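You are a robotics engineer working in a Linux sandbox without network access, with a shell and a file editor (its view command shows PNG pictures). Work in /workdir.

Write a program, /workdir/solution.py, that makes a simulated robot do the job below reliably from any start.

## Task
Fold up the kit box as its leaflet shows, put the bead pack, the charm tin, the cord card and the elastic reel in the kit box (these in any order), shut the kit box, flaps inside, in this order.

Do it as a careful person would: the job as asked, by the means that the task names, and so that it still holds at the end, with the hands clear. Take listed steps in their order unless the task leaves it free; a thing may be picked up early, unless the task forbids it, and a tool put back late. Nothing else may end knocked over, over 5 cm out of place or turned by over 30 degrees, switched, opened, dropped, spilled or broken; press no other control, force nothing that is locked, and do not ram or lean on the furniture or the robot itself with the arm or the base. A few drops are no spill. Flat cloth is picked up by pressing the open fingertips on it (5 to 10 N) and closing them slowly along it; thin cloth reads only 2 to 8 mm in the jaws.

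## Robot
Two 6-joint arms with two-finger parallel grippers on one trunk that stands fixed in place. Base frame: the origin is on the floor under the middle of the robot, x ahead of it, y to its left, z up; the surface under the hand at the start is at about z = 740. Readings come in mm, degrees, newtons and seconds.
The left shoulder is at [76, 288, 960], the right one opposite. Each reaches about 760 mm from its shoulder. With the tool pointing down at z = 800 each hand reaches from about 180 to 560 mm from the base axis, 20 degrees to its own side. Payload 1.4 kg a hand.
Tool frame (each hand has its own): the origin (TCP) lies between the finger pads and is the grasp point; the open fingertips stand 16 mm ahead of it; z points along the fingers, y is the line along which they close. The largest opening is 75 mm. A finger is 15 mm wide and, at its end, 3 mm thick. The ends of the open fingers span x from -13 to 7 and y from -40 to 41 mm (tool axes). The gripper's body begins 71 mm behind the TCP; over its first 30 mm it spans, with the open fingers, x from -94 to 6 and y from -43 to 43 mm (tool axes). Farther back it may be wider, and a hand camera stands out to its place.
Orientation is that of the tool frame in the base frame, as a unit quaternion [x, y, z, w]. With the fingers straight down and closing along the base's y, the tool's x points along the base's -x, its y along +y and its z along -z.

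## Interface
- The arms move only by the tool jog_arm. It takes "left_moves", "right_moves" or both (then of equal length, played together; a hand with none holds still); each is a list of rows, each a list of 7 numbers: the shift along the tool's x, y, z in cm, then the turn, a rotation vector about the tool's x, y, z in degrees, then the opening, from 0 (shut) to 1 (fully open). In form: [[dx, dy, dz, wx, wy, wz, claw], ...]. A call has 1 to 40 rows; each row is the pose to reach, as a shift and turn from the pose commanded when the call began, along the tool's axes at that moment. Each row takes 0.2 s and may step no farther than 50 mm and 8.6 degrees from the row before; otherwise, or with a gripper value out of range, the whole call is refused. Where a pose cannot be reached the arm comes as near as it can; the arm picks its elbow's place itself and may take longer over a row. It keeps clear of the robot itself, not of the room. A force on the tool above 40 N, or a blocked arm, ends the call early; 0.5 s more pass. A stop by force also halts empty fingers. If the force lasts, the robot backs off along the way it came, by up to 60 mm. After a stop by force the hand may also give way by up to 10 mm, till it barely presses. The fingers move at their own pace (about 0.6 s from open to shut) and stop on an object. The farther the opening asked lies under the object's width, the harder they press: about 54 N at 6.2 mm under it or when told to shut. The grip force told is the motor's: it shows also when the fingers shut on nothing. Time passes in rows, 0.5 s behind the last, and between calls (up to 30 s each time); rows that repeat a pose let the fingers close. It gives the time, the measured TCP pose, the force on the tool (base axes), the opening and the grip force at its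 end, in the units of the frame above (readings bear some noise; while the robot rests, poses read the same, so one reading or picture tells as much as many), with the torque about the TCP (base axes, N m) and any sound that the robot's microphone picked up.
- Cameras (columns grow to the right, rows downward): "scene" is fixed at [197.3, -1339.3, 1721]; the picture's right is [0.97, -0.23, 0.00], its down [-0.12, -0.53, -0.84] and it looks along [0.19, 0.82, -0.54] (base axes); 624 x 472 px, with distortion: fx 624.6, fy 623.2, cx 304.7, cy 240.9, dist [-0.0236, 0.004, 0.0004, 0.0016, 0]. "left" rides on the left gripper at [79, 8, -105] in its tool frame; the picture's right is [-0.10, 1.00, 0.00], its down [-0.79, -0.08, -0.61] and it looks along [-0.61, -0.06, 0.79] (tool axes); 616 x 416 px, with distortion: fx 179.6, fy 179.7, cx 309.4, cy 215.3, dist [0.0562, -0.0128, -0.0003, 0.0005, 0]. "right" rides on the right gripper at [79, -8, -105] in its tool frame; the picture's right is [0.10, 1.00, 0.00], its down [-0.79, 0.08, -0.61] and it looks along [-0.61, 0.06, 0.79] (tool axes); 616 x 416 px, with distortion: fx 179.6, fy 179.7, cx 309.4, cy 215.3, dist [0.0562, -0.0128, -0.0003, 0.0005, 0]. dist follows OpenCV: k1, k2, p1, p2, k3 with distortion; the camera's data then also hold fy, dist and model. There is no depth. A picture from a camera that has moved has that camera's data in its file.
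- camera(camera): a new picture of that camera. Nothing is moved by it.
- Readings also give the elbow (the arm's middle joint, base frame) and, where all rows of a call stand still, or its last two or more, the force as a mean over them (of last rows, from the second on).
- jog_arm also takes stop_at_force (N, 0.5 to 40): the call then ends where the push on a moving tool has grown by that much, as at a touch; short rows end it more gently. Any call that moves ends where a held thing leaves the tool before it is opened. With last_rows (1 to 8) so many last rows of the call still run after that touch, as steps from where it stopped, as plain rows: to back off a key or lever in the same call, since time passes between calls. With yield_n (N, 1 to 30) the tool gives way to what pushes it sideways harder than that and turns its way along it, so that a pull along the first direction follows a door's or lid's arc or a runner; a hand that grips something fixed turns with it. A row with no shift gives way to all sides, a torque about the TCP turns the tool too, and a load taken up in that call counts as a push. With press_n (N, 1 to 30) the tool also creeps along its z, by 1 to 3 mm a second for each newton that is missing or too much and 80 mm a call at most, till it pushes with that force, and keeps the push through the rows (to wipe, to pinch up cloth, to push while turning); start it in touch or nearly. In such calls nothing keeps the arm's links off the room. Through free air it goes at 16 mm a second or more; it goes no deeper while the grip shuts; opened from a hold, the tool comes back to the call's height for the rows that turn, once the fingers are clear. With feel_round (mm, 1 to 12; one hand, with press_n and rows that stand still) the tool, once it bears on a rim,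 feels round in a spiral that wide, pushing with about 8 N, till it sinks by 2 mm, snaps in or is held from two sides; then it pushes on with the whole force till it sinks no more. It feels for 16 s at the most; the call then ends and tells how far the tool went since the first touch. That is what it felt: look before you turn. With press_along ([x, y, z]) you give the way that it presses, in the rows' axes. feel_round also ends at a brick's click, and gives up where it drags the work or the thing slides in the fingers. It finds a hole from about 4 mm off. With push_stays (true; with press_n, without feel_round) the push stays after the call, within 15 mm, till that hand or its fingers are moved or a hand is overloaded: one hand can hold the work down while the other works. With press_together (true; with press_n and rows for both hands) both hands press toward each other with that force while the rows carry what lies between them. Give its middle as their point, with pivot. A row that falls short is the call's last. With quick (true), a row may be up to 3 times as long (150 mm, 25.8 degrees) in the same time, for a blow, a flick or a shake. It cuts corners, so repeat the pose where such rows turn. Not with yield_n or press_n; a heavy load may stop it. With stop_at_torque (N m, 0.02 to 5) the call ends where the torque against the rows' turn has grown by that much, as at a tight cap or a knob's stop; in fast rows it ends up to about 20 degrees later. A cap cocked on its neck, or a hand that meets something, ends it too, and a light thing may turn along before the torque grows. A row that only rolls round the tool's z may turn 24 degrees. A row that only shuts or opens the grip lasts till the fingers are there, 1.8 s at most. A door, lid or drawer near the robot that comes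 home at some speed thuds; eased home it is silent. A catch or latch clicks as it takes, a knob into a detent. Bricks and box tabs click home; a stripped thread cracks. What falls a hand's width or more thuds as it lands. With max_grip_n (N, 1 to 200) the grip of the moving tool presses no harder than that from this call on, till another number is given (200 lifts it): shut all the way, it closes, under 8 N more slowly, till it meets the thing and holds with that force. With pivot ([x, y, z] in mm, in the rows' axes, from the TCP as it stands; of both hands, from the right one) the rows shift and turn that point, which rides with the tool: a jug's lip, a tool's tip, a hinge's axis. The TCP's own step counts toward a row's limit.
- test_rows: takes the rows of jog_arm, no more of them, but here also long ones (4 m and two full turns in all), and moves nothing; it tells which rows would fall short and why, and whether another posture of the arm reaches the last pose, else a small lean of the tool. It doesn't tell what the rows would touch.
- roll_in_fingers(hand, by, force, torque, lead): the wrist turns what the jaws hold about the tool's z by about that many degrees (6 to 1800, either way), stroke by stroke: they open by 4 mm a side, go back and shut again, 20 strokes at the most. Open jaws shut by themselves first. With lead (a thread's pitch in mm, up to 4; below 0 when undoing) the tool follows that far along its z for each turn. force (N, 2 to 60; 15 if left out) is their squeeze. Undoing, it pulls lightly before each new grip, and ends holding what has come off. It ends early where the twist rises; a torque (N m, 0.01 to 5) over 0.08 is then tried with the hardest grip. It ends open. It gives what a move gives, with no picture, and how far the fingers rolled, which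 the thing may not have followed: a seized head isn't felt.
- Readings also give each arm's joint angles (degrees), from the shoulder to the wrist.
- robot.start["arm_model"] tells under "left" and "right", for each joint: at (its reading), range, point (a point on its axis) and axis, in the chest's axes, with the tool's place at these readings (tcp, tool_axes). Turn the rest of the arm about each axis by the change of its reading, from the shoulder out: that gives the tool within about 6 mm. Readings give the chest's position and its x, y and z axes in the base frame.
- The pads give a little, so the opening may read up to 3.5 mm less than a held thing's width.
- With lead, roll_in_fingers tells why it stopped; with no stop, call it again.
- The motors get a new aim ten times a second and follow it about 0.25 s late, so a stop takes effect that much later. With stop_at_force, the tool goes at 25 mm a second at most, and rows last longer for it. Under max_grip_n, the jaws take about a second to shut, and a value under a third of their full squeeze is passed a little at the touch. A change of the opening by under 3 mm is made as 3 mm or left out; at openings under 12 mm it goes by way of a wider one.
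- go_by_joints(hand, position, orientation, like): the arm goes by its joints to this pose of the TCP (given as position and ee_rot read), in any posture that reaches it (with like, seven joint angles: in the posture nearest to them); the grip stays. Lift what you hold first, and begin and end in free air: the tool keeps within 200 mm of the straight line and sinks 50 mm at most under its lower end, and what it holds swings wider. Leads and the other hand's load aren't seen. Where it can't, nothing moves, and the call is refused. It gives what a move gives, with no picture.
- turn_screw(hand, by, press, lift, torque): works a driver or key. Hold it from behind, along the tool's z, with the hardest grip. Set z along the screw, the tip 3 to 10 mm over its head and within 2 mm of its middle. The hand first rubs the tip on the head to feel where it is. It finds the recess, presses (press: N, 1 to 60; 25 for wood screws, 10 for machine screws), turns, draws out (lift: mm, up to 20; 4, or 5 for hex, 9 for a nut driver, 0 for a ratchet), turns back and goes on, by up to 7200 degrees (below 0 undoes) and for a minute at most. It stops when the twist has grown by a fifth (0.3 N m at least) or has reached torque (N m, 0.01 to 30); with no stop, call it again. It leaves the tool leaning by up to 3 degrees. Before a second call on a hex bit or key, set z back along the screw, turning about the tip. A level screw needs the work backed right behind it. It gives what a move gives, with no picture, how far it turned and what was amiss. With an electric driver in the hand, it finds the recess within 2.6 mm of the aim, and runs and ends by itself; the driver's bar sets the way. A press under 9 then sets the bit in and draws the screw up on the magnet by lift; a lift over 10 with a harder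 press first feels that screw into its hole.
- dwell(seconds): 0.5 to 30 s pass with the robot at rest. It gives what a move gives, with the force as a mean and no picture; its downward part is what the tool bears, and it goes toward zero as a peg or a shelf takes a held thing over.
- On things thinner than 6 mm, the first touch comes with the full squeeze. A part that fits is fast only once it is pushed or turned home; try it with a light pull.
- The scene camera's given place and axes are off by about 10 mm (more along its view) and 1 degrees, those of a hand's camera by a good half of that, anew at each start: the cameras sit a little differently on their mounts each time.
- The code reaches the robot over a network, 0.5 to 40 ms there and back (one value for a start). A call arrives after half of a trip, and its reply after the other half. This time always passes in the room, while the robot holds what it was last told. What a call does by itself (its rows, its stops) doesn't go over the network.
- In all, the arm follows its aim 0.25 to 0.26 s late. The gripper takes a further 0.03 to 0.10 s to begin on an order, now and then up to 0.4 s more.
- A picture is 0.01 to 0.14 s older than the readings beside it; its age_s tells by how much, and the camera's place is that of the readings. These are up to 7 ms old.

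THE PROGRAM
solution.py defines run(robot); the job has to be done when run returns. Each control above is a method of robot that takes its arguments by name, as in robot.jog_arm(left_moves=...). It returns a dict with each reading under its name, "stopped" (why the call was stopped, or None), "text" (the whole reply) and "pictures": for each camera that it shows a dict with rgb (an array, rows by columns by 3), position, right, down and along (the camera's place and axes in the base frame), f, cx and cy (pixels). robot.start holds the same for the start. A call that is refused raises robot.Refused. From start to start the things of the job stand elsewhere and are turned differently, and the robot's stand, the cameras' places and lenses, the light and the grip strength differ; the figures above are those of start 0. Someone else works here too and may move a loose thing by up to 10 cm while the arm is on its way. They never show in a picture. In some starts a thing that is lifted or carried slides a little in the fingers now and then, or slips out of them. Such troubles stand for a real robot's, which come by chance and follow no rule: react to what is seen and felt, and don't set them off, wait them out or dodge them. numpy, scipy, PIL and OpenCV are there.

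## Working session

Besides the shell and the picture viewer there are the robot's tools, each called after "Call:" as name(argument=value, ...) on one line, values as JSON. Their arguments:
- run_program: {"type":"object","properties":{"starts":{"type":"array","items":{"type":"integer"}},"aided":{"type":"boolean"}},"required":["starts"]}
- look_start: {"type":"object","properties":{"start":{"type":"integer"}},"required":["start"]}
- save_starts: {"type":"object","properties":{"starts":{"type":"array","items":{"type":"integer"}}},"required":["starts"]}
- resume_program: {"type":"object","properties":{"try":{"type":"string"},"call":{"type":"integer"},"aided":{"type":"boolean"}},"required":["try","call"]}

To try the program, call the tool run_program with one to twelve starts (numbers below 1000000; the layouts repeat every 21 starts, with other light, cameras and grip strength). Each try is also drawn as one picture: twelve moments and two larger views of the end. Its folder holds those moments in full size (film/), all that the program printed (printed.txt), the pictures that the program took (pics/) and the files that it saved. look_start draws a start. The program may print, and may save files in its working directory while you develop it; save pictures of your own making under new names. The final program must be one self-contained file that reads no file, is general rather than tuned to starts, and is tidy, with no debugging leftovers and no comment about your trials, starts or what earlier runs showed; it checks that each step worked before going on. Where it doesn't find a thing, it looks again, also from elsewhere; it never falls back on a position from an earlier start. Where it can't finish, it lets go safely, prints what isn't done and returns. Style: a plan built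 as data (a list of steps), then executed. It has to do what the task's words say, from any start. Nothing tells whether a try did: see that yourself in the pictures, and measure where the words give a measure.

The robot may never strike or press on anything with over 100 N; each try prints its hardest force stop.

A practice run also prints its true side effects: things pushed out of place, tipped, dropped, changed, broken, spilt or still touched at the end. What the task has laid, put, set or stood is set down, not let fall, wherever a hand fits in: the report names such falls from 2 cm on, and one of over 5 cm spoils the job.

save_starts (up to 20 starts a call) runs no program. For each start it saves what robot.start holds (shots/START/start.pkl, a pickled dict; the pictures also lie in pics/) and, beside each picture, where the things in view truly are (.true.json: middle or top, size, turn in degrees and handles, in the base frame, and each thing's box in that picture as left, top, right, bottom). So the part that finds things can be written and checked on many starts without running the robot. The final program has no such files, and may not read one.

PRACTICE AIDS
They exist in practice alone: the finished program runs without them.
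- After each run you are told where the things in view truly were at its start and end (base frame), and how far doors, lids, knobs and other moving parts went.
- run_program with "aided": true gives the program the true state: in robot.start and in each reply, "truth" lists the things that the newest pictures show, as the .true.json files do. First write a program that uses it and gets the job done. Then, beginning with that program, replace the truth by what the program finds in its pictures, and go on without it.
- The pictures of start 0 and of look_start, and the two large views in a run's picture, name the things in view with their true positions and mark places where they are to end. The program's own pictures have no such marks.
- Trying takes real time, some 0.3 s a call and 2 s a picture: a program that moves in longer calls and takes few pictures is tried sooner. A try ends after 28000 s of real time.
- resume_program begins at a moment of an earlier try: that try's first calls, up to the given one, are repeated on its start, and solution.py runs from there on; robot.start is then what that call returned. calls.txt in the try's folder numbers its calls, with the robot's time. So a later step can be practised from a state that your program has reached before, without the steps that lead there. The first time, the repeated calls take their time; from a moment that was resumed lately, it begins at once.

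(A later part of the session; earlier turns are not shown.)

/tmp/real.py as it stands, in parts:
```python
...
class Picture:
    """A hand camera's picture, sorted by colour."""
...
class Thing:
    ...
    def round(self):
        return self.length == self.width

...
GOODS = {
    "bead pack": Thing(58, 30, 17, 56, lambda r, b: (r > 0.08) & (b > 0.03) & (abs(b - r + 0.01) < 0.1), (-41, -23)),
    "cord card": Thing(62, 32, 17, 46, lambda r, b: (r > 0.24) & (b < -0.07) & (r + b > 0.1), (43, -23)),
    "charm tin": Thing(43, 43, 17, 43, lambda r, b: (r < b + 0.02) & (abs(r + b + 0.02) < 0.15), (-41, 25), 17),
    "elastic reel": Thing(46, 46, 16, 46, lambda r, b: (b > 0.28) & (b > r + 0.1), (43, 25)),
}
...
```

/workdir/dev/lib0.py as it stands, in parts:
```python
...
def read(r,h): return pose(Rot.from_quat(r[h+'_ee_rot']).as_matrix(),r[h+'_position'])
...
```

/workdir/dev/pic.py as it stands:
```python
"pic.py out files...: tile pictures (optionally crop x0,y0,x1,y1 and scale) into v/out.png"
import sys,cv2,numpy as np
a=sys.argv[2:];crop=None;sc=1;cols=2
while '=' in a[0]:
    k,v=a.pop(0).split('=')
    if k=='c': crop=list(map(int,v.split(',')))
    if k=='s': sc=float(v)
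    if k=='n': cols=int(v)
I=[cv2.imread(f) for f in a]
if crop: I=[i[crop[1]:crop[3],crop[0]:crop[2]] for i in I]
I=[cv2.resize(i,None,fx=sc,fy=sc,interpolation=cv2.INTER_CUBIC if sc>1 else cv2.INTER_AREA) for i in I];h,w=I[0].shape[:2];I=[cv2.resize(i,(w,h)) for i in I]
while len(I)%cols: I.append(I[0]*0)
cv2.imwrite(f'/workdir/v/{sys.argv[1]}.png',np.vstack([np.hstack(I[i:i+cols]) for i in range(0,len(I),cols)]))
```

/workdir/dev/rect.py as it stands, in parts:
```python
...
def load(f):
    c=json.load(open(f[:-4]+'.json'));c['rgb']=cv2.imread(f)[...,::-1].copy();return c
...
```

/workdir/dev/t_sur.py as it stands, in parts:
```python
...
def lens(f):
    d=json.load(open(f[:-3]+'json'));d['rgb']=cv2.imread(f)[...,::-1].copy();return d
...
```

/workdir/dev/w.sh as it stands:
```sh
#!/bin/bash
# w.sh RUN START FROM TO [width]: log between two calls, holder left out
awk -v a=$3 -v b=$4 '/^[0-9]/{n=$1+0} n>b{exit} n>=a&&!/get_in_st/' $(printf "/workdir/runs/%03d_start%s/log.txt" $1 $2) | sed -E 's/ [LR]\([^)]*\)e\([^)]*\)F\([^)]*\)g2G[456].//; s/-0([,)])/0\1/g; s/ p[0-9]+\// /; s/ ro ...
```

```bash
cd /workdir && cat src/i_steps.py
```

```text
# ---------------------------------------------------------------- the steps

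class Step:
    """One step of the job.

    `result` holds the angles at which it leaves creases and `ranges` the angles to try when looking how they stand.
    `find_teams` lists the ways for the hands to do it; `perform` does it in one of them, checks the effect,
    and may give earlier steps that have to be done again.
    """
    title, result, ranges, known_teams = "", {}, {}, None

    def card(self, done=False, without=(), also=None):
        """Points on the card as it stands before or after this step, with some creases bent otherwise."""
        angles = {name: angle for step in PLAN[:PLAN.index(self) + done] for name, angle in step.result.items()}
        return card_points({**angles, **(also or {})}, without)

    def teams(self, job):
        self.known_teams = self.known_teams or self.find_teams()
        return self.known_teams

    def take_stock(self, job):
        """See how things stand after a failure; gives whether the step is done after all."""
        job.review(self.ranges)
        return False


class FoldUp(Step):
    """Bend a flat panel so far that it springs back to where it belongs.

    One finger presses the card onto the table, the other grips the panel's edge, and a roll of the hand takes the
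    edge up.  Each such stroke leaves the panel steeper, till the jaws can shut and so fold it over.
    """
    LEVEL, ROLL, PRESS, DEEPEST = -2.3, 27.0, 21.0, 42.0

    def __init__(self, name, bend, rest, short, alongs):
        self.name, self.bend, self.rest, self.short, self.alongs = name, bend, rest, short, alongs
        self.title, self.result, self.width = f"fold up the {name}", {name: rest}, PANELS[name].width
        self.ranges = {name: np.arange(0, rest + 25, 3)}
        self.push = -self.PRESS * Z - 3 * PANELS[name].outward

    def find_teams(self):
        first, last = self.inside(0), self.inside(90)
        keys = [(first, self.LEVEL, OPENING), (first, self.ROLL, OPENING), (last, self.ROLL, 10)]
        return [(part,) for hand in HANDS for part in clear_of(self.card(without=[self.name]), parts(
            hand, partial(astride, self.name), keys, self.alongs, (14, 22, 7), (1, -1), gap=OPENING, push=self.push))]

    def inside(self, angle, spare=5.0):
        """How far inside the crease the inner finger stands, so that the outer one clears a panel at this angle."""
        return min(OPENING - spare - self.width * cos(angle), self.DEEPEST)

    def opening(self, inside, roll, angle):
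        """The opening at which the outer finger touches the panel: at its edge first, later on its face."""
        if angle < 90 + roll:
            return inside * cos(roll) + self.width * cos(angle - roll)
        return (inside * sin(angle) + HALF_CARD * (1 + cos(angle))) / sin(angle - roll)

    def stroke(self, arms, part, begin, inside):
        """Take the panel on from an angle; gives the angle to which it was to be bent."""
        hand, flat = part.hand, begin < 10
        at, push, start = partial(part.stroke, inside), {hand: self.push}, self.LEVEL * flat

        def lifted(roll):
            slope = sin(begin - start) + inside * (sin(roll) - sin(start)) / self.width
            return roll + np.degrees(np.arcsin(min(slope, 0.95)))

        def grip(roll, squeeze, **options):
            gap = self.opening(inside, roll, lifted(roll))
            told = max(gap - 12, self.opening(inside, roll, roll + 78), last)
            arms.go({hand: at(roll, gap)}, push, {hand: told}, degrees=2, max_grip_n=squeeze, **options)

        closing = lifted(self.ROLL) > self.ROLL + 55
        end = self.bend if closing else lifted(self.ROLL)
        last = self.opening(inside, self.ROLL, end) - (1 if closing else 7)
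        arms.go({hand: shift(z=8) @ at(start, OPENING)})
        arms.go({hand: shift(z=-1) @ at(start, OPENING)}, {hand: -1.5 * Z}, mm=4, hold=1)
        arms.go({hand: at(start, OPENING)}, {hand: -self.PRESS * Z})
        before = np.inf
        while arms.gap(hand) < before - 1.5:
            before = arms.gap(hand)
            grip(start, 13, hold=2)
        grip(13, 13 if flat else 12)
        grip(self.ROLL, 13 if flat else 8)
        if closing:
            arms.go({hand: at(self.ROLL, last)}, push, {hand: last}, mm=2.5, hold=2, gradually=True, max_grip_n=13)
            arms.wait(12 if end > 140 else 0.5)
        arms.go({hand: at(self.ROLL, arms.gap(hand))}, {hand: -8 * Z})
        arms.go({hand: at(self.ROLL, OPENING)}, {hand: -4 * Z}, {hand: OPENING}, mm=12, gradually=True, max_grip_n=200)
        return end

    def perform(self, job, part):
        arms, tracker, above = job.arms, job.tracker, part.stroke(self.inside(0), 0, OPENING)
        job.approach({part.hand: above}, gap={part.hand: OPENING})
        spare = 5.0
        while spare < 10:
            begin = tracker.angles[self.name]
            end = self.stroke(arms, part, begin, self.inside(begin, spare))
            arms.go({part.hand: [shift(z=35) @ arms.aim(part.hand), shift(z=85) @ above]}, hold=1)
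            job.measure({self.name: np.arange(max(begin - 9, 0), max(0.6 * end, begin) + 12, 3)}, mm=8)
            if tracker.angles[self.name] > self.rest - self.short:
                return
            spare += 2.5 * (tracker.angles[self.name] < begin + 4)
        raise Failed(f"it stands at {tracker.angles[self.name]:.0f} degrees")


class FoldEar(Step):
    """Swing an ear in past its place, so that it springs back to lie along the wall."""

    def __init__(self, hand, end):
        self.hand, self.name, self.side = hand, f"{hand} {end} ear", f"{hand} side"
        self.title, self.result = f"fold in the {self.name}", {self.name: 88}
        self.ranges = {self.side: np.arange(58, 97, 4), self.name: np.arange(-8, 121, 6)}

    def with_holders(self, workers):
        spots = [(-SIGN[self.hand] * x, 0) for x in (35, 15)]
        return pairs(clear_of(self.card(without=[self.name]), workers, -3),
                     clear_of(self.card(done=True), holders(OTHER[self.hand], spots, OUTWARD[OTHER[self.hand]])))

    def check(self, job):
        job.tracker.expect_angles(self.result)
        angles = job.review(self.ranges)
        if angles[self.name] < 74:
            raise Failed(f"it stands at {angles[self.name]:.0f} degrees")


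class FoldBackEar(FoldEar):
    def __init__(self, hand):
        super().__init__(hand, "back")

    def find_teams(self):
        keys = [(-45, 45), (25,), (90,), (165,)]
        return self.with_holders(parts(self.hand, partial(at_back_ear, self.hand), keys, (50, 25, 75), (0, 18)))

    def perform(self, job, worker, holder):
        arms, hand, stroke = job.arms, self.hand, worker.stroke
        job.approach({hand: stroke(-45, 45), holder.hand: holder.stroke()})
        job.hold(holder, 10)
        arms.go({hand: stroke(-45, 45)})
        for begin, end in ((-20, 25), (25, 80), (80, 140), (140, 165)):
            push = 1.2 * np.array([-SIGN[hand] * cos(end), -sin(end), 0])
            arms.go({hand: [stroke(angle) for angle in np.linspace(begin, end, 6)[1:]]}, push={hand: push}, mm=10)
        arms.go({hand: [stroke(angle) for angle in (140, 115, 90, 70)]}, mm=15)
        self.check(job)


class FoldFrontEar(FoldEar):
    def __init__(self, hand):
        super().__init__(hand, "front")

    def find_teams(self):
        keys = [(-5,), (90,), (170,)]
        workers = parts(self.hand, partial(on_front_ear, self.hand), keys, (10, 25, 40), (10, 24), gap=6)
        return self.with_holders(workers)

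    def perform(self, job, worker, holder):
        arms, hand, stroke = job.arms, self.hand, worker.stroke
        begin = job.tracker.angles[self.name] - 5
        first = shift(x=SIGN[hand] * np.clip(20 * cos(job.tracker.angles[self.side]), 0, 8)) @ stroke(begin)
        job.approach({hand: first, holder.hand: holder.stroke()}, gap={hand: 50})
        job.hold(holder, 10)
        arms.go({hand: first})
        arms.go({hand: stroke(begin + 15)}, gap={hand: 22})
        arms.go({hand: stroke(begin + 35)}, gap={hand: 6}, hold=3)
        arms.go({hand: [stroke(angle) for angle in np.linspace(begin + 45, 170, 14)]}, mm=10, degrees=8, hold=2)
        arms.go({hand: [stroke(angle) for angle in (160, 140, 120, 100, 88)]}, gap={hand: 12}, degrees=8)
        self.check(job)


class LockFront(Step):
    """Raise the front wall, roll the inner wall over the ears and press its tabs into their slots."""
    title, result = "raise and lock the front wall", {"front wall": 90, "wall top": 81, "inner wall": 98}
    ranges = {"front wall": np.arange(0, 91, 6), "wall top": (0, 28, 54, 80), "inner wall": np.arange(0, 99, 14)}
    TILT = about(np.array([0.0, 260.0, 0.0]), X, -5.5)

    def find_teams(self):
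        keys, teams = [(-8,), (12,), (90,), (150,), (200,), (250,)], []
        for hand, s in SIGN.items():
            workers = parts(hand, at_front, keys, (-s, s), s * np.array([10, -15, 35, -35]), (25, 12, 38))
            grips = parts(OTHER[hand], on_side, [()], (OTHER[hand], hand), (90, 270), (15, 23), (42, 30), push=-9 * Z)
            teams += pairs(workers, grips, 25)
        return teams

    def get_under(self, arms, worker, holder):
        """Tip the front off the table and slide the other hand's fingers under it."""
        wedge, grip = worker.stroke(12), holder.stroke()
        wedge = shift(z=8 - tip_of(wedge)[2]) @ wedge
        arms.go({holder.hand: self.TILT @ grip, worker.hand: shift(y=-32, z=40) @ wedge})
        arms.go({worker.hand: shift(y=-28) @ wedge})
        arms.go({worker.hand: wedge}, mm=8)
        pushes = {holder.hand: (0, -2, -2), worker.hand: (0, 2, 2)}
        arms.go({holder.hand: grip, worker.hand: wedge}, pushes, mm=5, hold=2)

    @staticmethod
    def get_behind(arms, worker, wall, curl):
        """Come down behind a front that stands off the table; gives the stage at which the hand then is."""
        stage = wall + curl - 20
        path = [shift(0, y, z) @ worker.stroke(stage, curl) for y, z in ((-25, 60), (-25, 0), (0, 0))]
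        arms.go({worker.hand: path}, gap={worker.hand: front_gap(stage)}, mm=15)
        return stage

    @staticmethod
    def upright(worker, y, z):
        side, along, pitch = worker.stroke.args
        return reach((along, y, z), turn(Y, side * pitch) @ attitude(270, 0, 0, side))

    @staticmethod
    def take_up(job, worker, wall, curl):
        """Raise a front that is curled right over with the outer finger, and bring the inner one down on it."""
        arms, hand, at = job.arms, worker.hand, partial(round_front, *worker.stroke.args)
        stages = np.linspace(min(90 + curl, 200), 220, 6)
        path = [at(stages[0], angle, OPENING)[0] for angle in np.linspace(wall, 90, 5)]
        first = shift(y=-10, z=-2) @ path[0]
        arms.go({hand: shift(z=30) @ first @ shift(z=-60)}, gap={hand: OPENING})
        arms.go({hand: [first @ shift(z=-60), first]}, mm=15)
        job.braced(hand, path, 3 * Y, mm=6)
        job.steer({hand: path[-1]}, 2)
        for stage in stages:
            T, gap = at(stage)
            push = np.array([0, np.interp(stage, [170, 220], [4, 0]), -np.interp(stage, stages[[0, 2]], [0, 5])])
            job.braced(hand, T, push, gap={hand: gap}, mm=4, hold=1, gradually=True)
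        return stages[-1]

    def roll(self, job, worker, begin, between, curl=0.0):
        """Push the front up and over.  Where the inner wall lands on an ear, shutting the jaws levers it past."""
        hand, stroke = worker.hand, partial(worker.stroke, curl=curl)
        contact = partial(front_contact, stroke.args[1], curl=curl)
        for _ in range(3):
            stage = job.follow(hand, stroke, contact, front_force, begin, 250, front_gap, between)
            if stage > 235:
                return
            if stage < 165:
                break
            begin = 185
            job.braced(hand, self.upright(worker, -57, 36), -5 * Z, gap={hand: 17}, mm=4, hold=3)
            job.braced(hand, stroke(begin), np.zeros(3), gap={hand: front_gap(begin)}, mm=5, hold=1, gradually=True)
        raise Failed("the inner wall does not go over")

    def squeeze(self, arms, worker):
        """Shut the jaws on the walls low down, where the tabs do not jam on the floor."""
        hand, at = worker.hand, partial(self.upright, worker)
        for force in (4, 8, 12):
            arms.go({hand: at(-53, 5)}, {hand: -force * Z}, {hand: 32}, mm=4, hold=2, max_grip_n=200)
            arms.go({hand: at(-61, 6)}, gap={hand: 0}, mm=2.5, hold=3, gradually=True)
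            if arms.gap(hand) < 5:
                raise Failed("the inner wall is not between the fingers")
            if arms.gap(hand) < 12:
                return
        raise Failed("the inner wall jams on the floor")

    def grip_lightly(self, arms, worker):
        """Take the walls between the fingers high up, so lightly that the fingers can slide down them."""
        hand, T = worker.hand, self.upright(worker, -61, 19)
        for most in (7.5, 10, 7.5, 9):
            arms.go({hand: T}, gap={hand: 17}, mm=6, hold=1)
            arms.go({hand: T}, gap={hand: 0}, hold=7, max_grip_n=most)
            if arms.gap(hand) < 11 and arms.reply[f"{hand}_grasp_force"] < 17:
                return

    def draw_in(self, arms, worker):
        """Slide down the squeezed walls, which draws the tabs into their slots."""
        hand, at = worker.hand, partial(self.upright, worker)
        for _ in range(3):
            self.squeeze(arms, worker)
            if not self.locked(arms):
                arms.go({hand: at(-61, 6)}, gap={hand: 17}, hold=1)
                self.grip_lightly(arms, worker)
                arms.go({hand: at(-61, 4)}, {hand: -17 * Z}, mm=3, hold=3)
                arms.go({hand: at(-61, 4)}, {hand: -12 * Z}, hold=2, max_grip_n=200)
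            arms.go({hand: arms.pose(hand)}, hold=1)
            if self.locked(arms):
                break
        arms.go({hand: arms.aim(hand)}, gap={hand: 30}, hold=3)
        arms.go({hand: at(-61, 85)})

    def press_home(self, job, worker):
        """Press on the wall's top till the tabs click."""
        arms, hand, at = job.arms, worker.hand, partial(self.upright, worker)
        arms.go({hand: at(-61, 85)}, gap={hand: 0}, hold=3)
        for y in (-60, -57, -63):
            arms.go({hand: at(y, 58)})
            job.steer({hand: at(y, 51)}, 2)
            level = arms.push(hand) * (1, 1, 0)
            for force in (2, 6, 12, 17):
                arms.go({hand: at(y, 46)}, {hand: level - force * Z}, hold=2)
                if self.locked(arms):
                    return
                if arms.tip(hand)[2] < 35:
                    break
            arms.rise(hand, height=62)

    @staticmethod
    def locked(arms):
        return arms.heard.count("click") > 1

    def perform(self, job, worker, holder):
        arms, angles, grip = job.arms, job.tracker.angles, holder.stroke()
        wall, curl = angles["front wall"], angles["wall top"] + angles["inner wall"]
< truncated lines 297-365 >
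...angles = job.review(self.ranges)
        if angles["back wall"] < 22:
            raise Failed("the back wall does not stay up")


class Pack(Step):
    """Take a good from where it lies and set it down on the box's floor."""

    def __init__(self, name):
        self.name, self.good, self.title = name, GOODS[name], f"put the {name} in the box"

    def span(self, camera):
        """The good's size along the jaws, with the camera at a bearing from its length."""
        return self.good.length if camera % 180 else self.good.width

    def obstacles(self):
        """Points on the card and on the goods that are packed before this one."""
        points = [self.card()]
        for good in (step.good for step in PLAN[:PLAN.index(self)] if isinstance(step, Pack)):
            top = patch(np.subtract(good.slot, 40), np.add(good.slot, 40), 4, 3 + good.height - TABLE)
            points.append(top[good.distance(top, (*good.slot, 0), good.length) < 0])
        return np.vstack(points)

    def best_pick(self, job, hand, camera, pitch):
        """The best grasp that can end with this attitude in the box, and its margin."""
        place, span = job.table.goods[self.name], self.span(camera)
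        points = apply(inverse(on_table(place)) @ on_table(job.tracker.place), self.obstacles())
        cameras = camera + np.arange(0, 360, 20 if self.good.round else 180)
        keys, rated = [((0, 0), job.table.foot(place))], [(None, -np.inf)]
        for play in (24, 10):
            picks = parts(hand, grasp, keys, cameras, [pitch], gap=min(span + play, OPENING))
            rated += [(pick, job.planner.margin(pick, on_table([place]), self.name)[0] + pick.cost - 4 * (play < 24))
                      for pick in clear_of(points[norm(points) < 250], picks, 0)]
        return max(rated, key=lambda pair: pair[1])

    def teams(self, job):
        if self.name not in job.table.goods:
            self.find(job)
        teams, points = [], self.obstacles()
        for hand, camera in itertools.product(("right", "left"), (180, 270, 0, 90)):
            drops = parts(hand, grasp, [(self.good.slot, 3.0)], [camera], (21, 12, 30, 38), gap=self.span(camera) + 6)
            for drop in clear_of(points, drops, 0):
                drop.cost += np.clip(7 - self.best_pick(job, hand, *drop.stroke.args)[1], 0, 50)
                drop.cost += (self.span(camera) > 50) + 2 * (hand == "left") + 2 * (not clear_of(points, [drop], 6))
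                teams.append((drop,))
        return teams

    def find(self, job):
        """Look for the good all over the mat, from one pair of poses after another, and for the rest on the way."""
        job.table.goods.pop(self.name, None)
        for views in SURVEY:
            pictures = job.view(views)
            for name, place in job.table.goods.items():
                if not job.spot(name, pictures, place):
                    job.spot(name, pictures)
            if job.spot(self.name, pictures):
                return
        raise Failed("it is not to be seen")

    def take_stock(self, job):
        job.review({})
        self.find(job)
        x, y, _ = apply(inverse(job.arms.frame), [*job.table.goods[self.name][:2], TABLE])
        inside = abs(x) < 85 and abs(y) < 52
        if inside:
            del job.table.goods[self.name]
        return inside

    def over(self, job, pick, place, height):
        return inverse(job.arms.frame) @ on_table(place) @ pick.stroke((0, 0), job.table.foot(place) + height)

    @staticmethod
    def headway(job, T, least):
        """How high a hand has to go between a pose and the box's floor; the lid may be in between."""
        return least if tip_of(T)[1] < 60 else job.headroom()

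    def take(self, job, pick):
        """Look at the good on the way down, feel how high it stands, and shut the fingers on it low down."""
        arms, goods, hand, name = job.arms, job.table.goods, pick.hand, self.name
        first, pictures = goods[name], []

        def over(height):
            return self.over(job, pick, goods[name], height)

        def go_to(height, gap):
            if norm(goods[name][:2] - first[:2]) > 35:
                raise Failed("it has been moved")
            arms.go({hand: over(height)}, gap={hand: gap}, mm=15, hold=1)

        def seen_from(height, *distances):
            go_to(height, OPENING)
            pictures[:] = [arms.picture(hand)]
            return any(job.spot(name, pictures, goods[name], within=mm) for mm in distances)

        high = self.headway(job, over(0), 95)
        arms.rise(hand, height=max(high, self.headway(job, arms.pose(hand), 100)))
        arms.rise(OTHER[hand], height=job.headroom())
        arms.travel({hand: over(high), OTHER[hand]: None}, gap={hand: OPENING})
        if not (seen_from(85, 60, 130) and (seen_from(42, 60) or seen_from(85, 60, 130))):
            raise Failed("it is gone")
        go_to(20, pick.gap)
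        lag = arms.lag(hand) * (1, 1, 0)
        arms.go({hand: shift(*lag) @ over(-9)}, {hand: -1.5 * Z}, mm=6, hold=1)
        higher = arms.tip(hand)[2] - job.table.foot(goods[name]) - HALF_CARD
        if higher > 12:
            raise Failed("a finger stands on something")
        job.spot(name, pictures, goods[name], higher)
        arms.go({hand: shift(*lag) @ over(higher + 10)}, mm=6)
        arms.go({hand: shift(*lag) @ over(higher - 1.5)}, mm=4, hold=1)
        arms.go({hand: arms.aim(hand)}, gap={hand: 0.0}, hold=6, max_grip_n=16)
        return goods.pop(name)

    @staticmethod
    def set_down(arms, hand, T):
        arms.go({hand: shift(z=6) @ T}, mm=12)
        arms.go({hand: shift(*np.clip(1.5 * arms.lag(hand), -6, 6)[:2], -4) @ T}, {hand: -1.5 * Z}, mm=3, hold=1)
        held = arms.gap(hand)
        arms.go({hand: arms.pose(hand)}, gap={hand: held + 9}, hold=3, max_grip_n=200)
        arms.rise(hand, height=100)
        return held

    def perform(self, job, drop):
        arms, hand, (camera, pitch) = job.arms, drop.hand, drop.stroke.args

        def check(gap):
            if abs(gap - self.span(camera)) > 7:
                raise Failed("it is not between the fingers")

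        pick = self.best_pick(job, hand, camera, pitch)[0]
        if pick is None:
            raise Failed("there is no room for the fingers")
        source = self.take(job, pick)
        check(arms.gap(hand))
        try:
            high = self.headway(job, arms.pose(hand), 62)
            arms.go({hand: self.over(job, pick, source, high - BOARD.height)}, mm=20)
            check(arms.gap(hand))
            arms.travel({hand: drop.stroke(self.good.slot, high), OTHER[hand]: None})
            check(arms.gap(hand))
            job.look_again(hand)
            arms.go({hand: drop.stroke(self.good.slot, 52)}, mm=10, hold=1)
            check(self.set_down(arms, hand, drop.stroke(self.good.slot, 3)))
        except Failed:
            if arms.laden(hand):
                arms.rise(hand, height=job.headroom())
                arms.travel({hand: self.over(job, pick, source, 64)})
                self.set_down(arms, hand, self.over(job, pick, source, 0))
            raise


class Shut(Step):
    """Push the lid over, steer its flap behind the front wall with a finger, and press it down."""
    title, result = "shut the box", {"back wall": 90, "lid": 90, "flap": 90}
    ranges = {"back wall": np.arange(26, 95, 4), "lid": np.arange(0, 101, 4)}
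    RADIUS, SPRUNG = 60.0, {"back wall": 50, "lid": 48, "flap": 58}     # where it is pushed; how it stands if let go
    AJAR, DOWN = 148, 174                                               # the two creases' bend: wings in; looks shut
    more = 0                                                            # how much deeper the finger goes after a miss

    def find_teams(self):
        pushers = parts("left", on_lid, [(37, 3, self.RADIUS, 60, 20), (90, 40, self.RADIUS, 40),
                                         (90, 65, self.RADIUS, 35), (90, 90, self.RADIUS, 35)], (15, 28, 0), (1,))
        guides = parts("right", before_box, [(-45, 43, 60), (-45, 43, 60), (-96, 59, 13), (-50, 51, 13)],
                       (14, 22, 30), (-1,))
        return pairs(pushers, guides)

    @staticmethod
    def press(job, stroke, aside):
        """Press the lid down, while the other hand steps aside; gives whether the lid is felt to lie on the walls."""
        job.arms.go({"left": stroke(174), **aside}, push={"left": (0, -2, -5)}, mm=8)
        if job.arms.tip("left")[2] < 54.5:
            job.steer({"left": stroke(179)}, 3, most=(2, 2.5, 8))
        return job.arms.tip("left")[2] < 50.5

    @staticmethod
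    def sweep(job, stroke, front):
        """Turn the flap in till it hangs down, letting the lid up meanwhile so that the flap clears the wall."""
        arms, steer = job.arms, partial(job.steer, most=(4, 6, 9))
        arms.go({"right": front(-98, 59, 13)}, mm=12)
        arms.go({"left": stroke(156)}, push={"left": (0, -1, -2)}, mm=5)
        steer({"left": stroke(158), "right": front(-94, 59, 13)}, 2)
        for raised, y, z, force in ((158, -78, 59, 0), (156, -72, 57, 0.4), (153, -66, 55, 0.6), (152, -59, 54, 0.6),
                                    (152, -52, 53, 0.5)):
            steer({"left": stroke(raised), "right": front(y, z, 13)}, ahead={"right": force * Y})
        for _ in range(5):
            steer({"left": stroke(152), "right": front(-46, 53, 13)})
            if arms.lag("right")[1] < 2.5:
                break

    @staticmethod
    def lift_out(job, front, force):
        """Draw the right finger straight up from behind the wall, while the left one holds the lid."""
        arms, out = job.arms, front(job.arms.tip("right")[1] - 2, 56, 13)
        arms.go({"left": arms.pose("left"), "right": out}, push={"left": -Y - force * Z, "right": Y + Z}, mm=5)
        for _ in range(3):
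            if arms.lag("right")[2] > 5:
                job.steer({"right": out}, most=(4, 1, 5))

    def tuck(self, job, stroke, front):
        """Take the flap down behind the wall with the right finger; gives whether the lid went home."""
        def deeper(y, z, lean):
            return front(y + self.more, z, lean)

        arms = job.arms
        self.sweep(job, lambda raised: stroke(raised - self.more / 2), deeper)
        for raised, y, z, force in ((156, -46, 50, 0.3), (160, -46, 47, 0.3), (164, -47, 46, 0.3), (168, -49, 46, 0),
                                    *[(171, -50, 46, 0)] * 3):
            job.steer({"left": stroke(raised), "right": deeper(y, z, 13)}, most=(4, 5, 9), ahead={"right": force * Y})
            if arms.lag("right")[1] > 11 or arms.tip("left")[2] < 62.5:
                break
        sunk = arms.tip("left")[2] < 62.5
        self.lift_out(job, front, 5 if sunk else 2)
        if sunk and self.press(job, stroke, {"right": front(-80, 58, 13)}):
            return True
        arms.go({"left": stroke(self.AJAR), "right": front(-98, 59, 13)}, push={"left": (0, -1, -2)}, mm=8)
        return False

    def push_over(self, job, stroke, front, begin):
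        """Push the lid till its wings are in, while the right finger holds the front wall down."""
        def contact(raised):
            return tip_of(stroke(raised)), unit(tip_of(stroke(raised + 4)) - tip_of(stroke(raised - 4)))

        arms, behind = job.arms, stroke(begin, 14)
        job.approach({"left": shift(y=85) @ behind, "right": front(-45, 43, 60)})
        arms.go({"left": shift(y=70, z=25) @ behind, "right": front(-45, 52, 60)})
        arms.go({"right": front(-45, 43, 60)}, push={"right": (0, 1, -12)}, mm=5, hold=2)
        arms.go({"left": behind}, mm=15)
        job.tracker.expect_angles(self.SPRUNG)
        if job.follow("left", stroke, contact, lambda raised: 2.0, begin, 153, step=15) < 145:
            raise Failed("the wings do not go in")
        arms.go({"left": stroke(154), "right": front(-45, 48, 60)}, push={"left": (0, -1.2, -2.5)})
        job.steer({"left": stroke(154), "right": front(-47, 54, 60)}, 2)
        arms.go({"right": [front(-75, 60, 60), front(-100, 64, 45)]}, mm=12, push={"right": arms.push("right")})

    def perform(self, job, pusher, guide):
        tracker, front = job.tracker, guide.stroke
        begin = tracker.angles["back wall"] + tracker.angles["lid"]
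        lid = tracker.angles["lid"] * (begin < self.AJAR)

        def stroke(raised, off=0.0):
            back = min(raised - lid, 91)
            return pusher.stroke(back, raised - back, self.RADIUS, np.interp(raised, [45, 140], [60, 35]), off)

        if begin < self.AJAR:
            self.push_over(job, stroke, front, begin)
        else:
            ready = {"left": stroke(self.AJAR), "right": front(-100, 64, 45)}
            job.approach(ready)
            job.arms.go(ready, mm=15)
        home = begin >= self.DOWN and self.press(job, stroke, {})
        if not (home or self.tuck(job, stroke, front)):
            self.more = 3
            raise Failed("the flap does not go in")
        job.ease("left")
        tracker.expect_angles(self.result)
        try:
            angles = job.review(self.ranges)
            if angles["back wall"] + angles["lid"] < self.DOWN:
                raise Failed("the lid stands open")
        except Failed:
            tracker.expect_angles(self.SPRUNG)
            raise


PLAN = [
    FoldUp("left side", 160, 85, 12, (0, 25, -25)), FoldUp("right side", 160, 85, 12, (0, 25, -25)),
    FoldBackEar("left"), FoldFrontEar("left"), FoldBackEar("right"), FoldFrontEar("right"),
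    LockFront(),
    FoldUp("flap", 108, 58, 6, (0, 35, -35)),
    FoldUp("left wing", 167, 98, 6, (0, -12, 12)), FoldUp("right wing", 167, 98, 6, (0, -12, 12)),
    RaiseLid(),
    Pack("bead pack"), Pack("cord card"), Pack("charm tin"), Pack("elastic reel"),
    Shut(),
]
ATTEMPTS = 5
TROUBLES = (Failed, ValueError, IndexError)     # where pictures show too little, a fit may also have no solution


def attempt(job, steps):
    """Do the first of these steps and give those that it has undone.

    If it fails, look how things stand and try again, in another way if there is one.
    """
    team = ()
    for tried in range(ATTEMPTS):
        try:
            if tried:
                job.let_go()
                if steps[0].take_stock(job):
                    return []
            team = job.make_ready(steps)
            return steps[0].perform(job, *team) or []
        except TROUBLES as trouble:
            print(f"{steps[0].title}: {trouble}")
            for part in team:
                part.cost += 1.5
    raise Failed(f"{ATTEMPTS} tries did not do it")


def run(robot):
    job, todo = Job(robot), list(PLAN)
    try:
        job.survey()
        while todo:
            todo[:1] = attempt(job, todo)
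    except TROUBLES as trouble:
        print(f"Giving up: {trouble}. Not done: {'; '.join(step.title for step in todo)}.")
    try:
        job.let_go()
        job.arms.rise(*HANDS, height=170)
    except Failed as trouble:
        print(f"The hands may not be clear: {trouble}.")
```

```bash
cd /workdir && python3 dev/pic.py c341 runs/105_start341/pics/517_right.png runs/105_start341/pics/513_left.png runs/105_start341/pics/514_right.png runs/105_start341/pics/510_left.png; ls v/c341.png
```

```text
v/c341.png
```

View /workdir/v/c341.png

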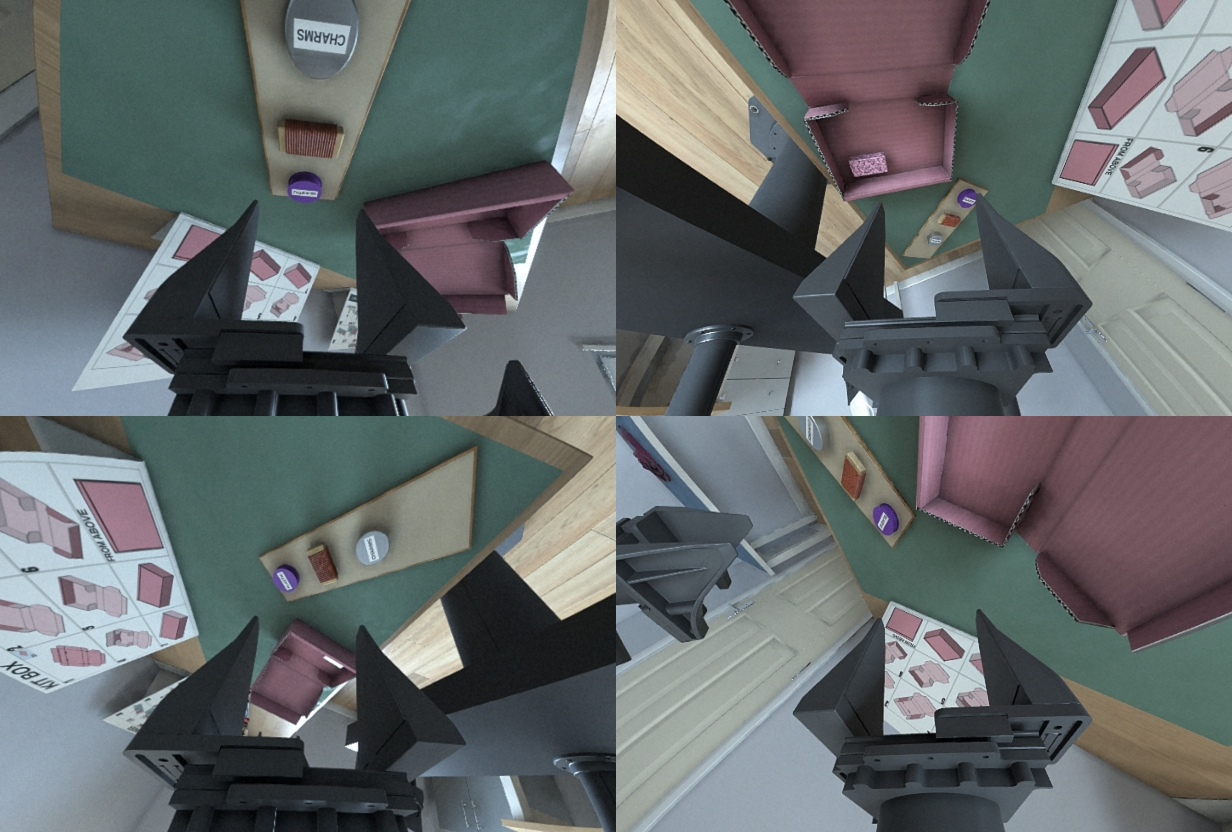

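```bash
cd /workdir && cat dev/conv.py; cat dev/t_goods.py | head -70; ls shots | wc -l; ls -d runs/*/pics | wc -l; sed -n 465,480p runs/105_start341/printed.txt | cut -c1-220
```

```text
import pickle,glob,sys
exec(''.join(open(f).read() for f in sorted(glob.glob('/workdir/src/*.py'))))
np.set_printoptions(precision=1,suppress=True,linewidth=200)
def tracker(run,start,call=None):
    S=pickle.load(open(f'/workdir/runs/{run:03d}_start{start}/state.pkl','rb'))
    k=max(S) if call is None else call
    d=pickle.loads(S[k]); t=Tracker.__new__(Tracker); t.__dict__.update(d['tracker']); return t,d
"find the goods in the start pictures of all saved starts"
import sys,json,glob,pickle;sys.path.insert(0,'/workdir/dev')
from t_plan import M
import cv2,numpy as np
def one(d):
    s=int(d[6:]);S=pickle.load(open(d+'/start.pkl','rb'));t=M.Tracker(S);T={}
    for c in('scene','left','right'):
        j=json.load(open(f'{d}/pics/000_{c}.true.json'));j=j['things'] if isinstance(j,dict) else j
        T.update({x['name']:x for x in j})
    b=T['kit box'];t.expect_place((*b['centre'][:2],b['yaw']),2,1);P=[]
    for h in M.HANDS:
        p=M.Picture(h,S['pictures'][h],M.joints_for(h,M.read_tool(S,h)),75);t.use_fingertips(p)
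        if t.update(p,(),next(t.candidates([p],48,16))): P.append(p)
    out=[]
    for n,g in M.GOODS.items():
        c=np.array(T[n]['centre']);Q=[p for p in P if np.isfinite(x:=p.project(t.camera(p),c)).all() and not p.sample(M.grown(t.own_gripper(p),25),x[None],1)[0]]
        if Q:
            q=M.find_good(t,Q,g,c[:2]-100,c[:2]+100,6);out.append((s,n,np.inf if q is None else M.norm(q[:2]-c[:2])))
    return out
if __name__=='__main__':
    from multiprocessing import Pool
    with Pool(2) as P: R=sum(P.map(one,sorted(glob.glob('shots/*'))),[])
    for n in M.GOODS: A=[r for r in R if r[1]==n];print(n,len(A),[(r[0],round(float(r[2]),0)) for r in A if r[2]>25])
100
78
```

```bash
cd /workdir && cat > dev/t_cord.py <<'E'
exec(open('/workdir/dev/conv.py').read())
import json
from PIL import Image
def pic(path,hand='right'):
    j=json.load(open(path[:-4]+'.json')); j['rgb']=np.array(Image.open(path).convert('RGB'))
    return Picture(hand,j,None,75)
if __name__=='__main__':
    p=pic('/workdir/runs/105_start341/pics/517_right.png')
    sl=(slice(123,153),slice(288,334))
    print(np.percentile(p.red[sl],[5,25,50,75,95]).round(2).tolist(),np.percentile(p.blue[sl],[5,25,50,75,95]).round(2).tolist(),np.percentile((p.red+p.blue)[sl],[5,25,50,75,95]).round(2).tolist())
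    print('raw',np.median(p.lens['rgb'][sl].reshape(-1,3),0), 'mat', np.median(p.lens['rgb'][50:150,100:200].reshape(-1,3),0))
    for n,s in dict(board=(slice(90,110),slice(280,340)),box=(slice(185,200),slice(440,520)),cardend=(slice(125,150),slice(337,341))).items():
        print(n,np.percentile(p.red[s],[5,50,95]).round(2).tolist(),np.percentile(p.blue[s],[5,50,95]).round(2).tolist())
    m=GOODS['cord card'].colour(p.red,p.blue)
    out=np.hstack([p.lens['rgb'][90:200,240:380],np.dstack([m*255]*3)[90:200,240:380].astype('u1')])
    Image.fromarray(cv2.resize(out,None,fx=4,fy=4,interpolation=0)).save('/workdir/v/c.png')
E
python3 dev/t_cord.py
```

```text
[0.28, 0.3, 0.33, 0.43, 0.53] [-0.23, -0.15, -0.05, -0.04, -0.01] [0.22, 0.26, 0.28, 0.29, 0.33]
raw [86. 60. 57.] mat [68. 95. 90.]
board [-0.0, 0.01, 0.02] [-0.12, -0.11, -0.09]
box [0.23, 0.25, 0.27] [0.09, 0.11, 0.14]
cardend [0.05, 0.1, 0.25] [-0.27, -0.21, -0.14]
```

```bash
cd /workdir && grep -n "cord" runs/105_start341/printed.txt | head -12 | cut -c1-200; grep -n "spot\|find_good" dev/wrap*.py | head; ls dev | tr '\n' ' '; ls -d runs/*/pics | tr '\n' ' '
```

```text
1:put the cord card in the box: it is gone
2:put the cord card in the box: it is gone
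3:put the cord card in the box: it is gone
4:put the cord card in the box: it is gone
5:put the cord card in the box: it is gone
6:Giving up: 5 tries did not do it. Not done: put the cord card in the box; put the charm tin in the box; put th
161:    def spotted(job, place, name, *a, **k):
163:        log(f"   spot {name}", vec(job.table.goods[name]) if place else None, f"s{Thing.score:.2f}", f"true {vec([*apply(spy.ref, t['centre'])[:2], t['yaw'] + bearing(*spy.ref[:2, 0])])}" if t and spy.ref is not None else "")
165:    after(Job, "take_in", looked); after(Job, "make_ready", ready); after(Job, "spot", spotted)
b.py ba.py bak body.py body2.py cal19.pkl cal19b.pkl cases.pkl close.pkl colr.pkl conv.py dry.py ds.py e1.py e10.py e11.py e12.py e13.py e14.py e15.py e16.py e17.py e18.py e19.py e2.py e20.py e21.py e22.py e23.py e24.py e25.py e26.py e27.py e28.py e29.py e3.py e30.py e31.py e32.py e33.py e34.py e35.py e36.py e37.py e38.py e39.py e4.py e5.py e6.py e7.py e8.py e9.py ears.py ed.py ends.py feats.pkl flat.py inbox.py kin.py last.sh lay.py ld.py lf.sh lf2.sh lg.sh lib0.py lib1.py lint.py looks.pkl looks0.pkl mk.py model.py mont.py ops.py ov.py p1.py p10.py p2.py p3.py p4.py p5.py p6.py p7.py p8.py p9.py pic.py placed.py probe.py rect.py rig2.py rig3.py rollstat.py show.py sl.sh sm.sh spots.pkl st.py t.py t_arm.py t_arm2.py t_arm3.py t_arm4.py t_cal.py t_case.py t_close.py t_col.py t_colr.py t_cord.py t_feat.py t_fit.py t_fold.py t_g.py t_goods.py t_grasp.py t_lead.py t_lf.py t_lf2.py t_look.py t_m.py t_map.py t_mask.py t_mid.py t_oh.py t_pk.py t_plan.py t_scan.py t_shut.py t_spot.py t_spots.py t_sur.py t_tab.py t_tin.py t_v.py t_view.py tabs.pkl template.png top.py trk19.pkl tucks.py w.sh wrap.py x1.py x2.py runs/002_start1/pics runs/084_start190/pics runs/084_start201/pics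 runs/084_start202/pics runs/084_start203/pics runs/084_start204/pics runs/084_start205/pics runs/084_start206/pics runs/084_start207/pics runs/084_start208/pics runs/084_start209/pics runs/084_start211/pics runs/084_start219/pics runs/085_start190/pics runs/086_start190/pics runs/087_start205/pics runs/087_start300/pics runs/087_start301/pics runs/087_start302/pics runs/087_start303/pics runs/087_start304/pics runs/087_start305/pics runs/087_start306/pics runs/087_start307/pics runs/087_start308/pics runs/087_start309/pics runs/087_start310/pics runs/088_start309/pics runs/089_start309/pics runs/090_start309/pics runs/091_start309/pics runs/092_start309/pics runs/093_start309/pics runs/094_start309/pics runs/095_start309/pics runs/096_start309/pics runs/097_start315/pics runs/097_start316/pics runs/097_start317/pics runs/097_start318/pics runs/097_start319/pics runs/097_start320/pics runs/097_start321/pics runs/097_start322/pics runs/097_start323/pics runs/097_start324/pics runs/097_start325/pics runs/097_start326/pics runs/098_start327/pics runs/098_start328/pics runs/098_start329/pics runs/098_start330/pics runs/098_start331/pics runs/098_start332/pics runs/098_start333/pics runs/098_start334/pics runs/098_start335/pics runs/098_start336/pics runs/098_start337/pics runs/098_start338/pics runs/099_start335/pics runs/100_start335/pics runs/101_start335/pics runs/102_start335/pics runs/103_start335/pics runs/104_start335/pics runs/105_start329/pics runs/105_start339/pics runs/105_start340/pics runs/105_start341/pics runs/105_start342/pics runs/105_start343/pics runs/105_start344/pics runs/105_start345/pics runs/105_start346/pics runs/105_start347/pics runs/105_start348/pics runs/105_start349/pics 
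```

```bash
cd /workdir && bash dev/w.sh 105 344 345 400 200 | head -90
```

```text
345 look/travel L(-93,181,101)e(-1,2,-2)g75 R(332,-441,199)e(-1,-1,0)g70
   scanned lw=3(1)
   team@345 [('l', ['left wing', -12, 14, 1])] margin 10
346 approach/rise L(-95,181,101)e(-2,0,-2)g75
347 approach/travel L(-94,169,103)e(-1,1,0)g75 R(335,-442,199)e(0,-1,1)g70
   look@348 ok n1 fit118,119 place(392,253,-40) off(-1,1,0;0.3)
349 stroke L(-92,167,8)e(1,-1,-1)g75
350 stroke L(-95,164,1)e(-1,-4,1)F(0,0,-2)g75
351 stroke L(-95,166,4)e(-1,-2,3)F(0,0,-21)g74
352 stroke/grip L(-92,167,5)e(-1,-1,3)F(3,0,-21)g67G9 box(-3,0,0;-0;t0)
353 stroke/grip L(-92,166,5)e(-1,-2,3)F(3,0,-21)g67G9 box(-3,0,0;-0;t0)
354 stroke/grip L(-86,166,11)e(3,-2,0)F(3,0,-21)g55 box(-3,0,0;-0;t0)
355 stroke/grip L(-81,166,17)e(2,-2,0)F(3,0,-21)g51 box(-3,0,0;-0;t0)
356 stroke L(-82,165,17)e(-4,-3,2)F(0,0,-8)g52 box(-3,0,0;-0;t0)
357 stroke L(-95,166,23)e(-5,-2,3)F(0,0,-4)g75 box(-3,0,0;-0;t0)
358 p1773 L(-92,166,88)e(1,-2,0)g75 box(-3,0,0;-0;t0)
   look@360 ok n2 fit82,101 place(391,256,-40) off(0,-1,0;-0.5)
361 view/rise L(-88,163,103)e(0,-3,0)g75
362 view/travel L(6,-28,161)e(-2,-1,1)g75 R(250,-345,159)e(1,2,-1)g75
   look@364 ok n2 fit148,178 place(390,256,-40) off(1,0,0;-0.1)
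365 look/travel L(-91,167,102)e(-2,-1,-2)g75 R(334,-443,198)e(-2,-2,1)g70
   scanned lw=3(1)
366 stroke L(-96,166,9)e(0,-2,0)g75
367 stroke L(-98,163,1)e(-2,-5,1)F(0,0,-2)g75
368 stroke L(-97,166,4)e(-1,-2,2)F(0,0,-21)g75
369 stroke/grip L(-93,165,4)e(-1,-3,2)F(3,0,-21)g66G7 box(-3,0,0;0;t0)
370 stroke/grip L(-93,165,4)e(-1,-3,2)F(3,0,-21)g63G12 box(-3,1,0;0;t0)
371 stroke/grip L(-93,165,4)e(-1,-3,2)F(3,0,-21)g63G13 box(-3,1,0;0;t0)
372 stroke/grip L(-92,165,11)e(-2,-3,1)F(3,0,-21)g61G11 lw=25 box(-3,1,0;0;t0)
373 stroke/grip L(-88,165,18)e(-4,-3,2)F(3,0,-21)g52G7 lw=52 box(-3,1,0;0;t0)
374 stroke L(-91,164,17)e(-9,-4,2)F(0,0,-8)g50 lw=23 box(-3,1,0;0;t0)
375 stroke L(-102,165,22)e(-10,-3,2)F(0,0,-4)g75 box(-3,0,0;0;t0)
376 p1773 L(-94,167,88)e(0,-1,0)g75 box(-3,0,0;0;t0)
   look@378 ok n2 fit83,100 place(390,257,-40) off(-2,0,0;0.0)
379 view/rise L(-93,164,102)e(-2,-3,-1)g75
380 view/travel L(9,-29,160)e(-1,-1,0)g75 R(250,-348,159)e(0,0,-1)g75
   look@382 ok n2 fit142,175 place(389,258,-40) off(1,0,0;-0.1)
383 look/travel L(-92,167,102)e(-1,-1,-1)g75 R(335,-443,198)e(-1,-1,0)g70
   scanned lw=21(23)
384 stroke L(-94,168,10)e(0,0,-1)g75
385 stroke L(-97,164,2)e(-4,-4,0)F(0,0,-2)g75
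386 stroke L(-94,165,4)e(-1,-3,1)F(0,0,-21)g75
387 stroke/grip L(-88,165,4)e(2,-3,1)F(3,0,-21)g63G11
388 stroke/grip L(-88,165,4)e(2,-3,1)F(3,0,-21)g63G12
389 stroke/grip L(-85,166,11)e(1,-2,1)F(3,0,-21)g57G8 lw=50
390 stroke/grip L(-76,165,14)e(2,-3,0)F(3,0,-21)g40 lw=93
391 stroke L(-75,165,25)e(-14,-3,19)F(3,0,-21)g10G5 lw=118 box(-8,-4,0;-3;t0) !! stopped in row 10 (left hand): the held thing left the tool; the commanded pose is now the measured one
394 stroke L(-61,163,8)e(1,-5,2)F(3,0,-21)g10 R(336,-445,198)e(-1,-3,0)g70 lw=106 box(2,-12,0;-8;t0)
395 stroke/wait L(-61,163,8)e(1,-5,2)F(3,0,-21)g10 box(2,-12,0;-8;t0)
396 stroke L(-64,163,8)e(-3,-5,2)F(0,0,-8)g11 box(2,-12,0;-8;t0)
397 stroke L(-93,164,22)e(-3,-4,2)F(0,0,-4)g74 lw=81 box(2,-12,0;-8;t0)
398 p1773 L(-92,168,87)e(2,0,-1)g75 box(2,-12,0;-8;t0)
   look@400 ok n2 fit71,107 place(384,247,-46) off(-1,0,0;-2.1)
   scanned lw=99(81)
== 9 fold up the right wing @400 613s real 1176s
   slide 384,247,-46 -> 369,382,-113 of 369,382,-113 [('left', 270, 10, 10)]
```

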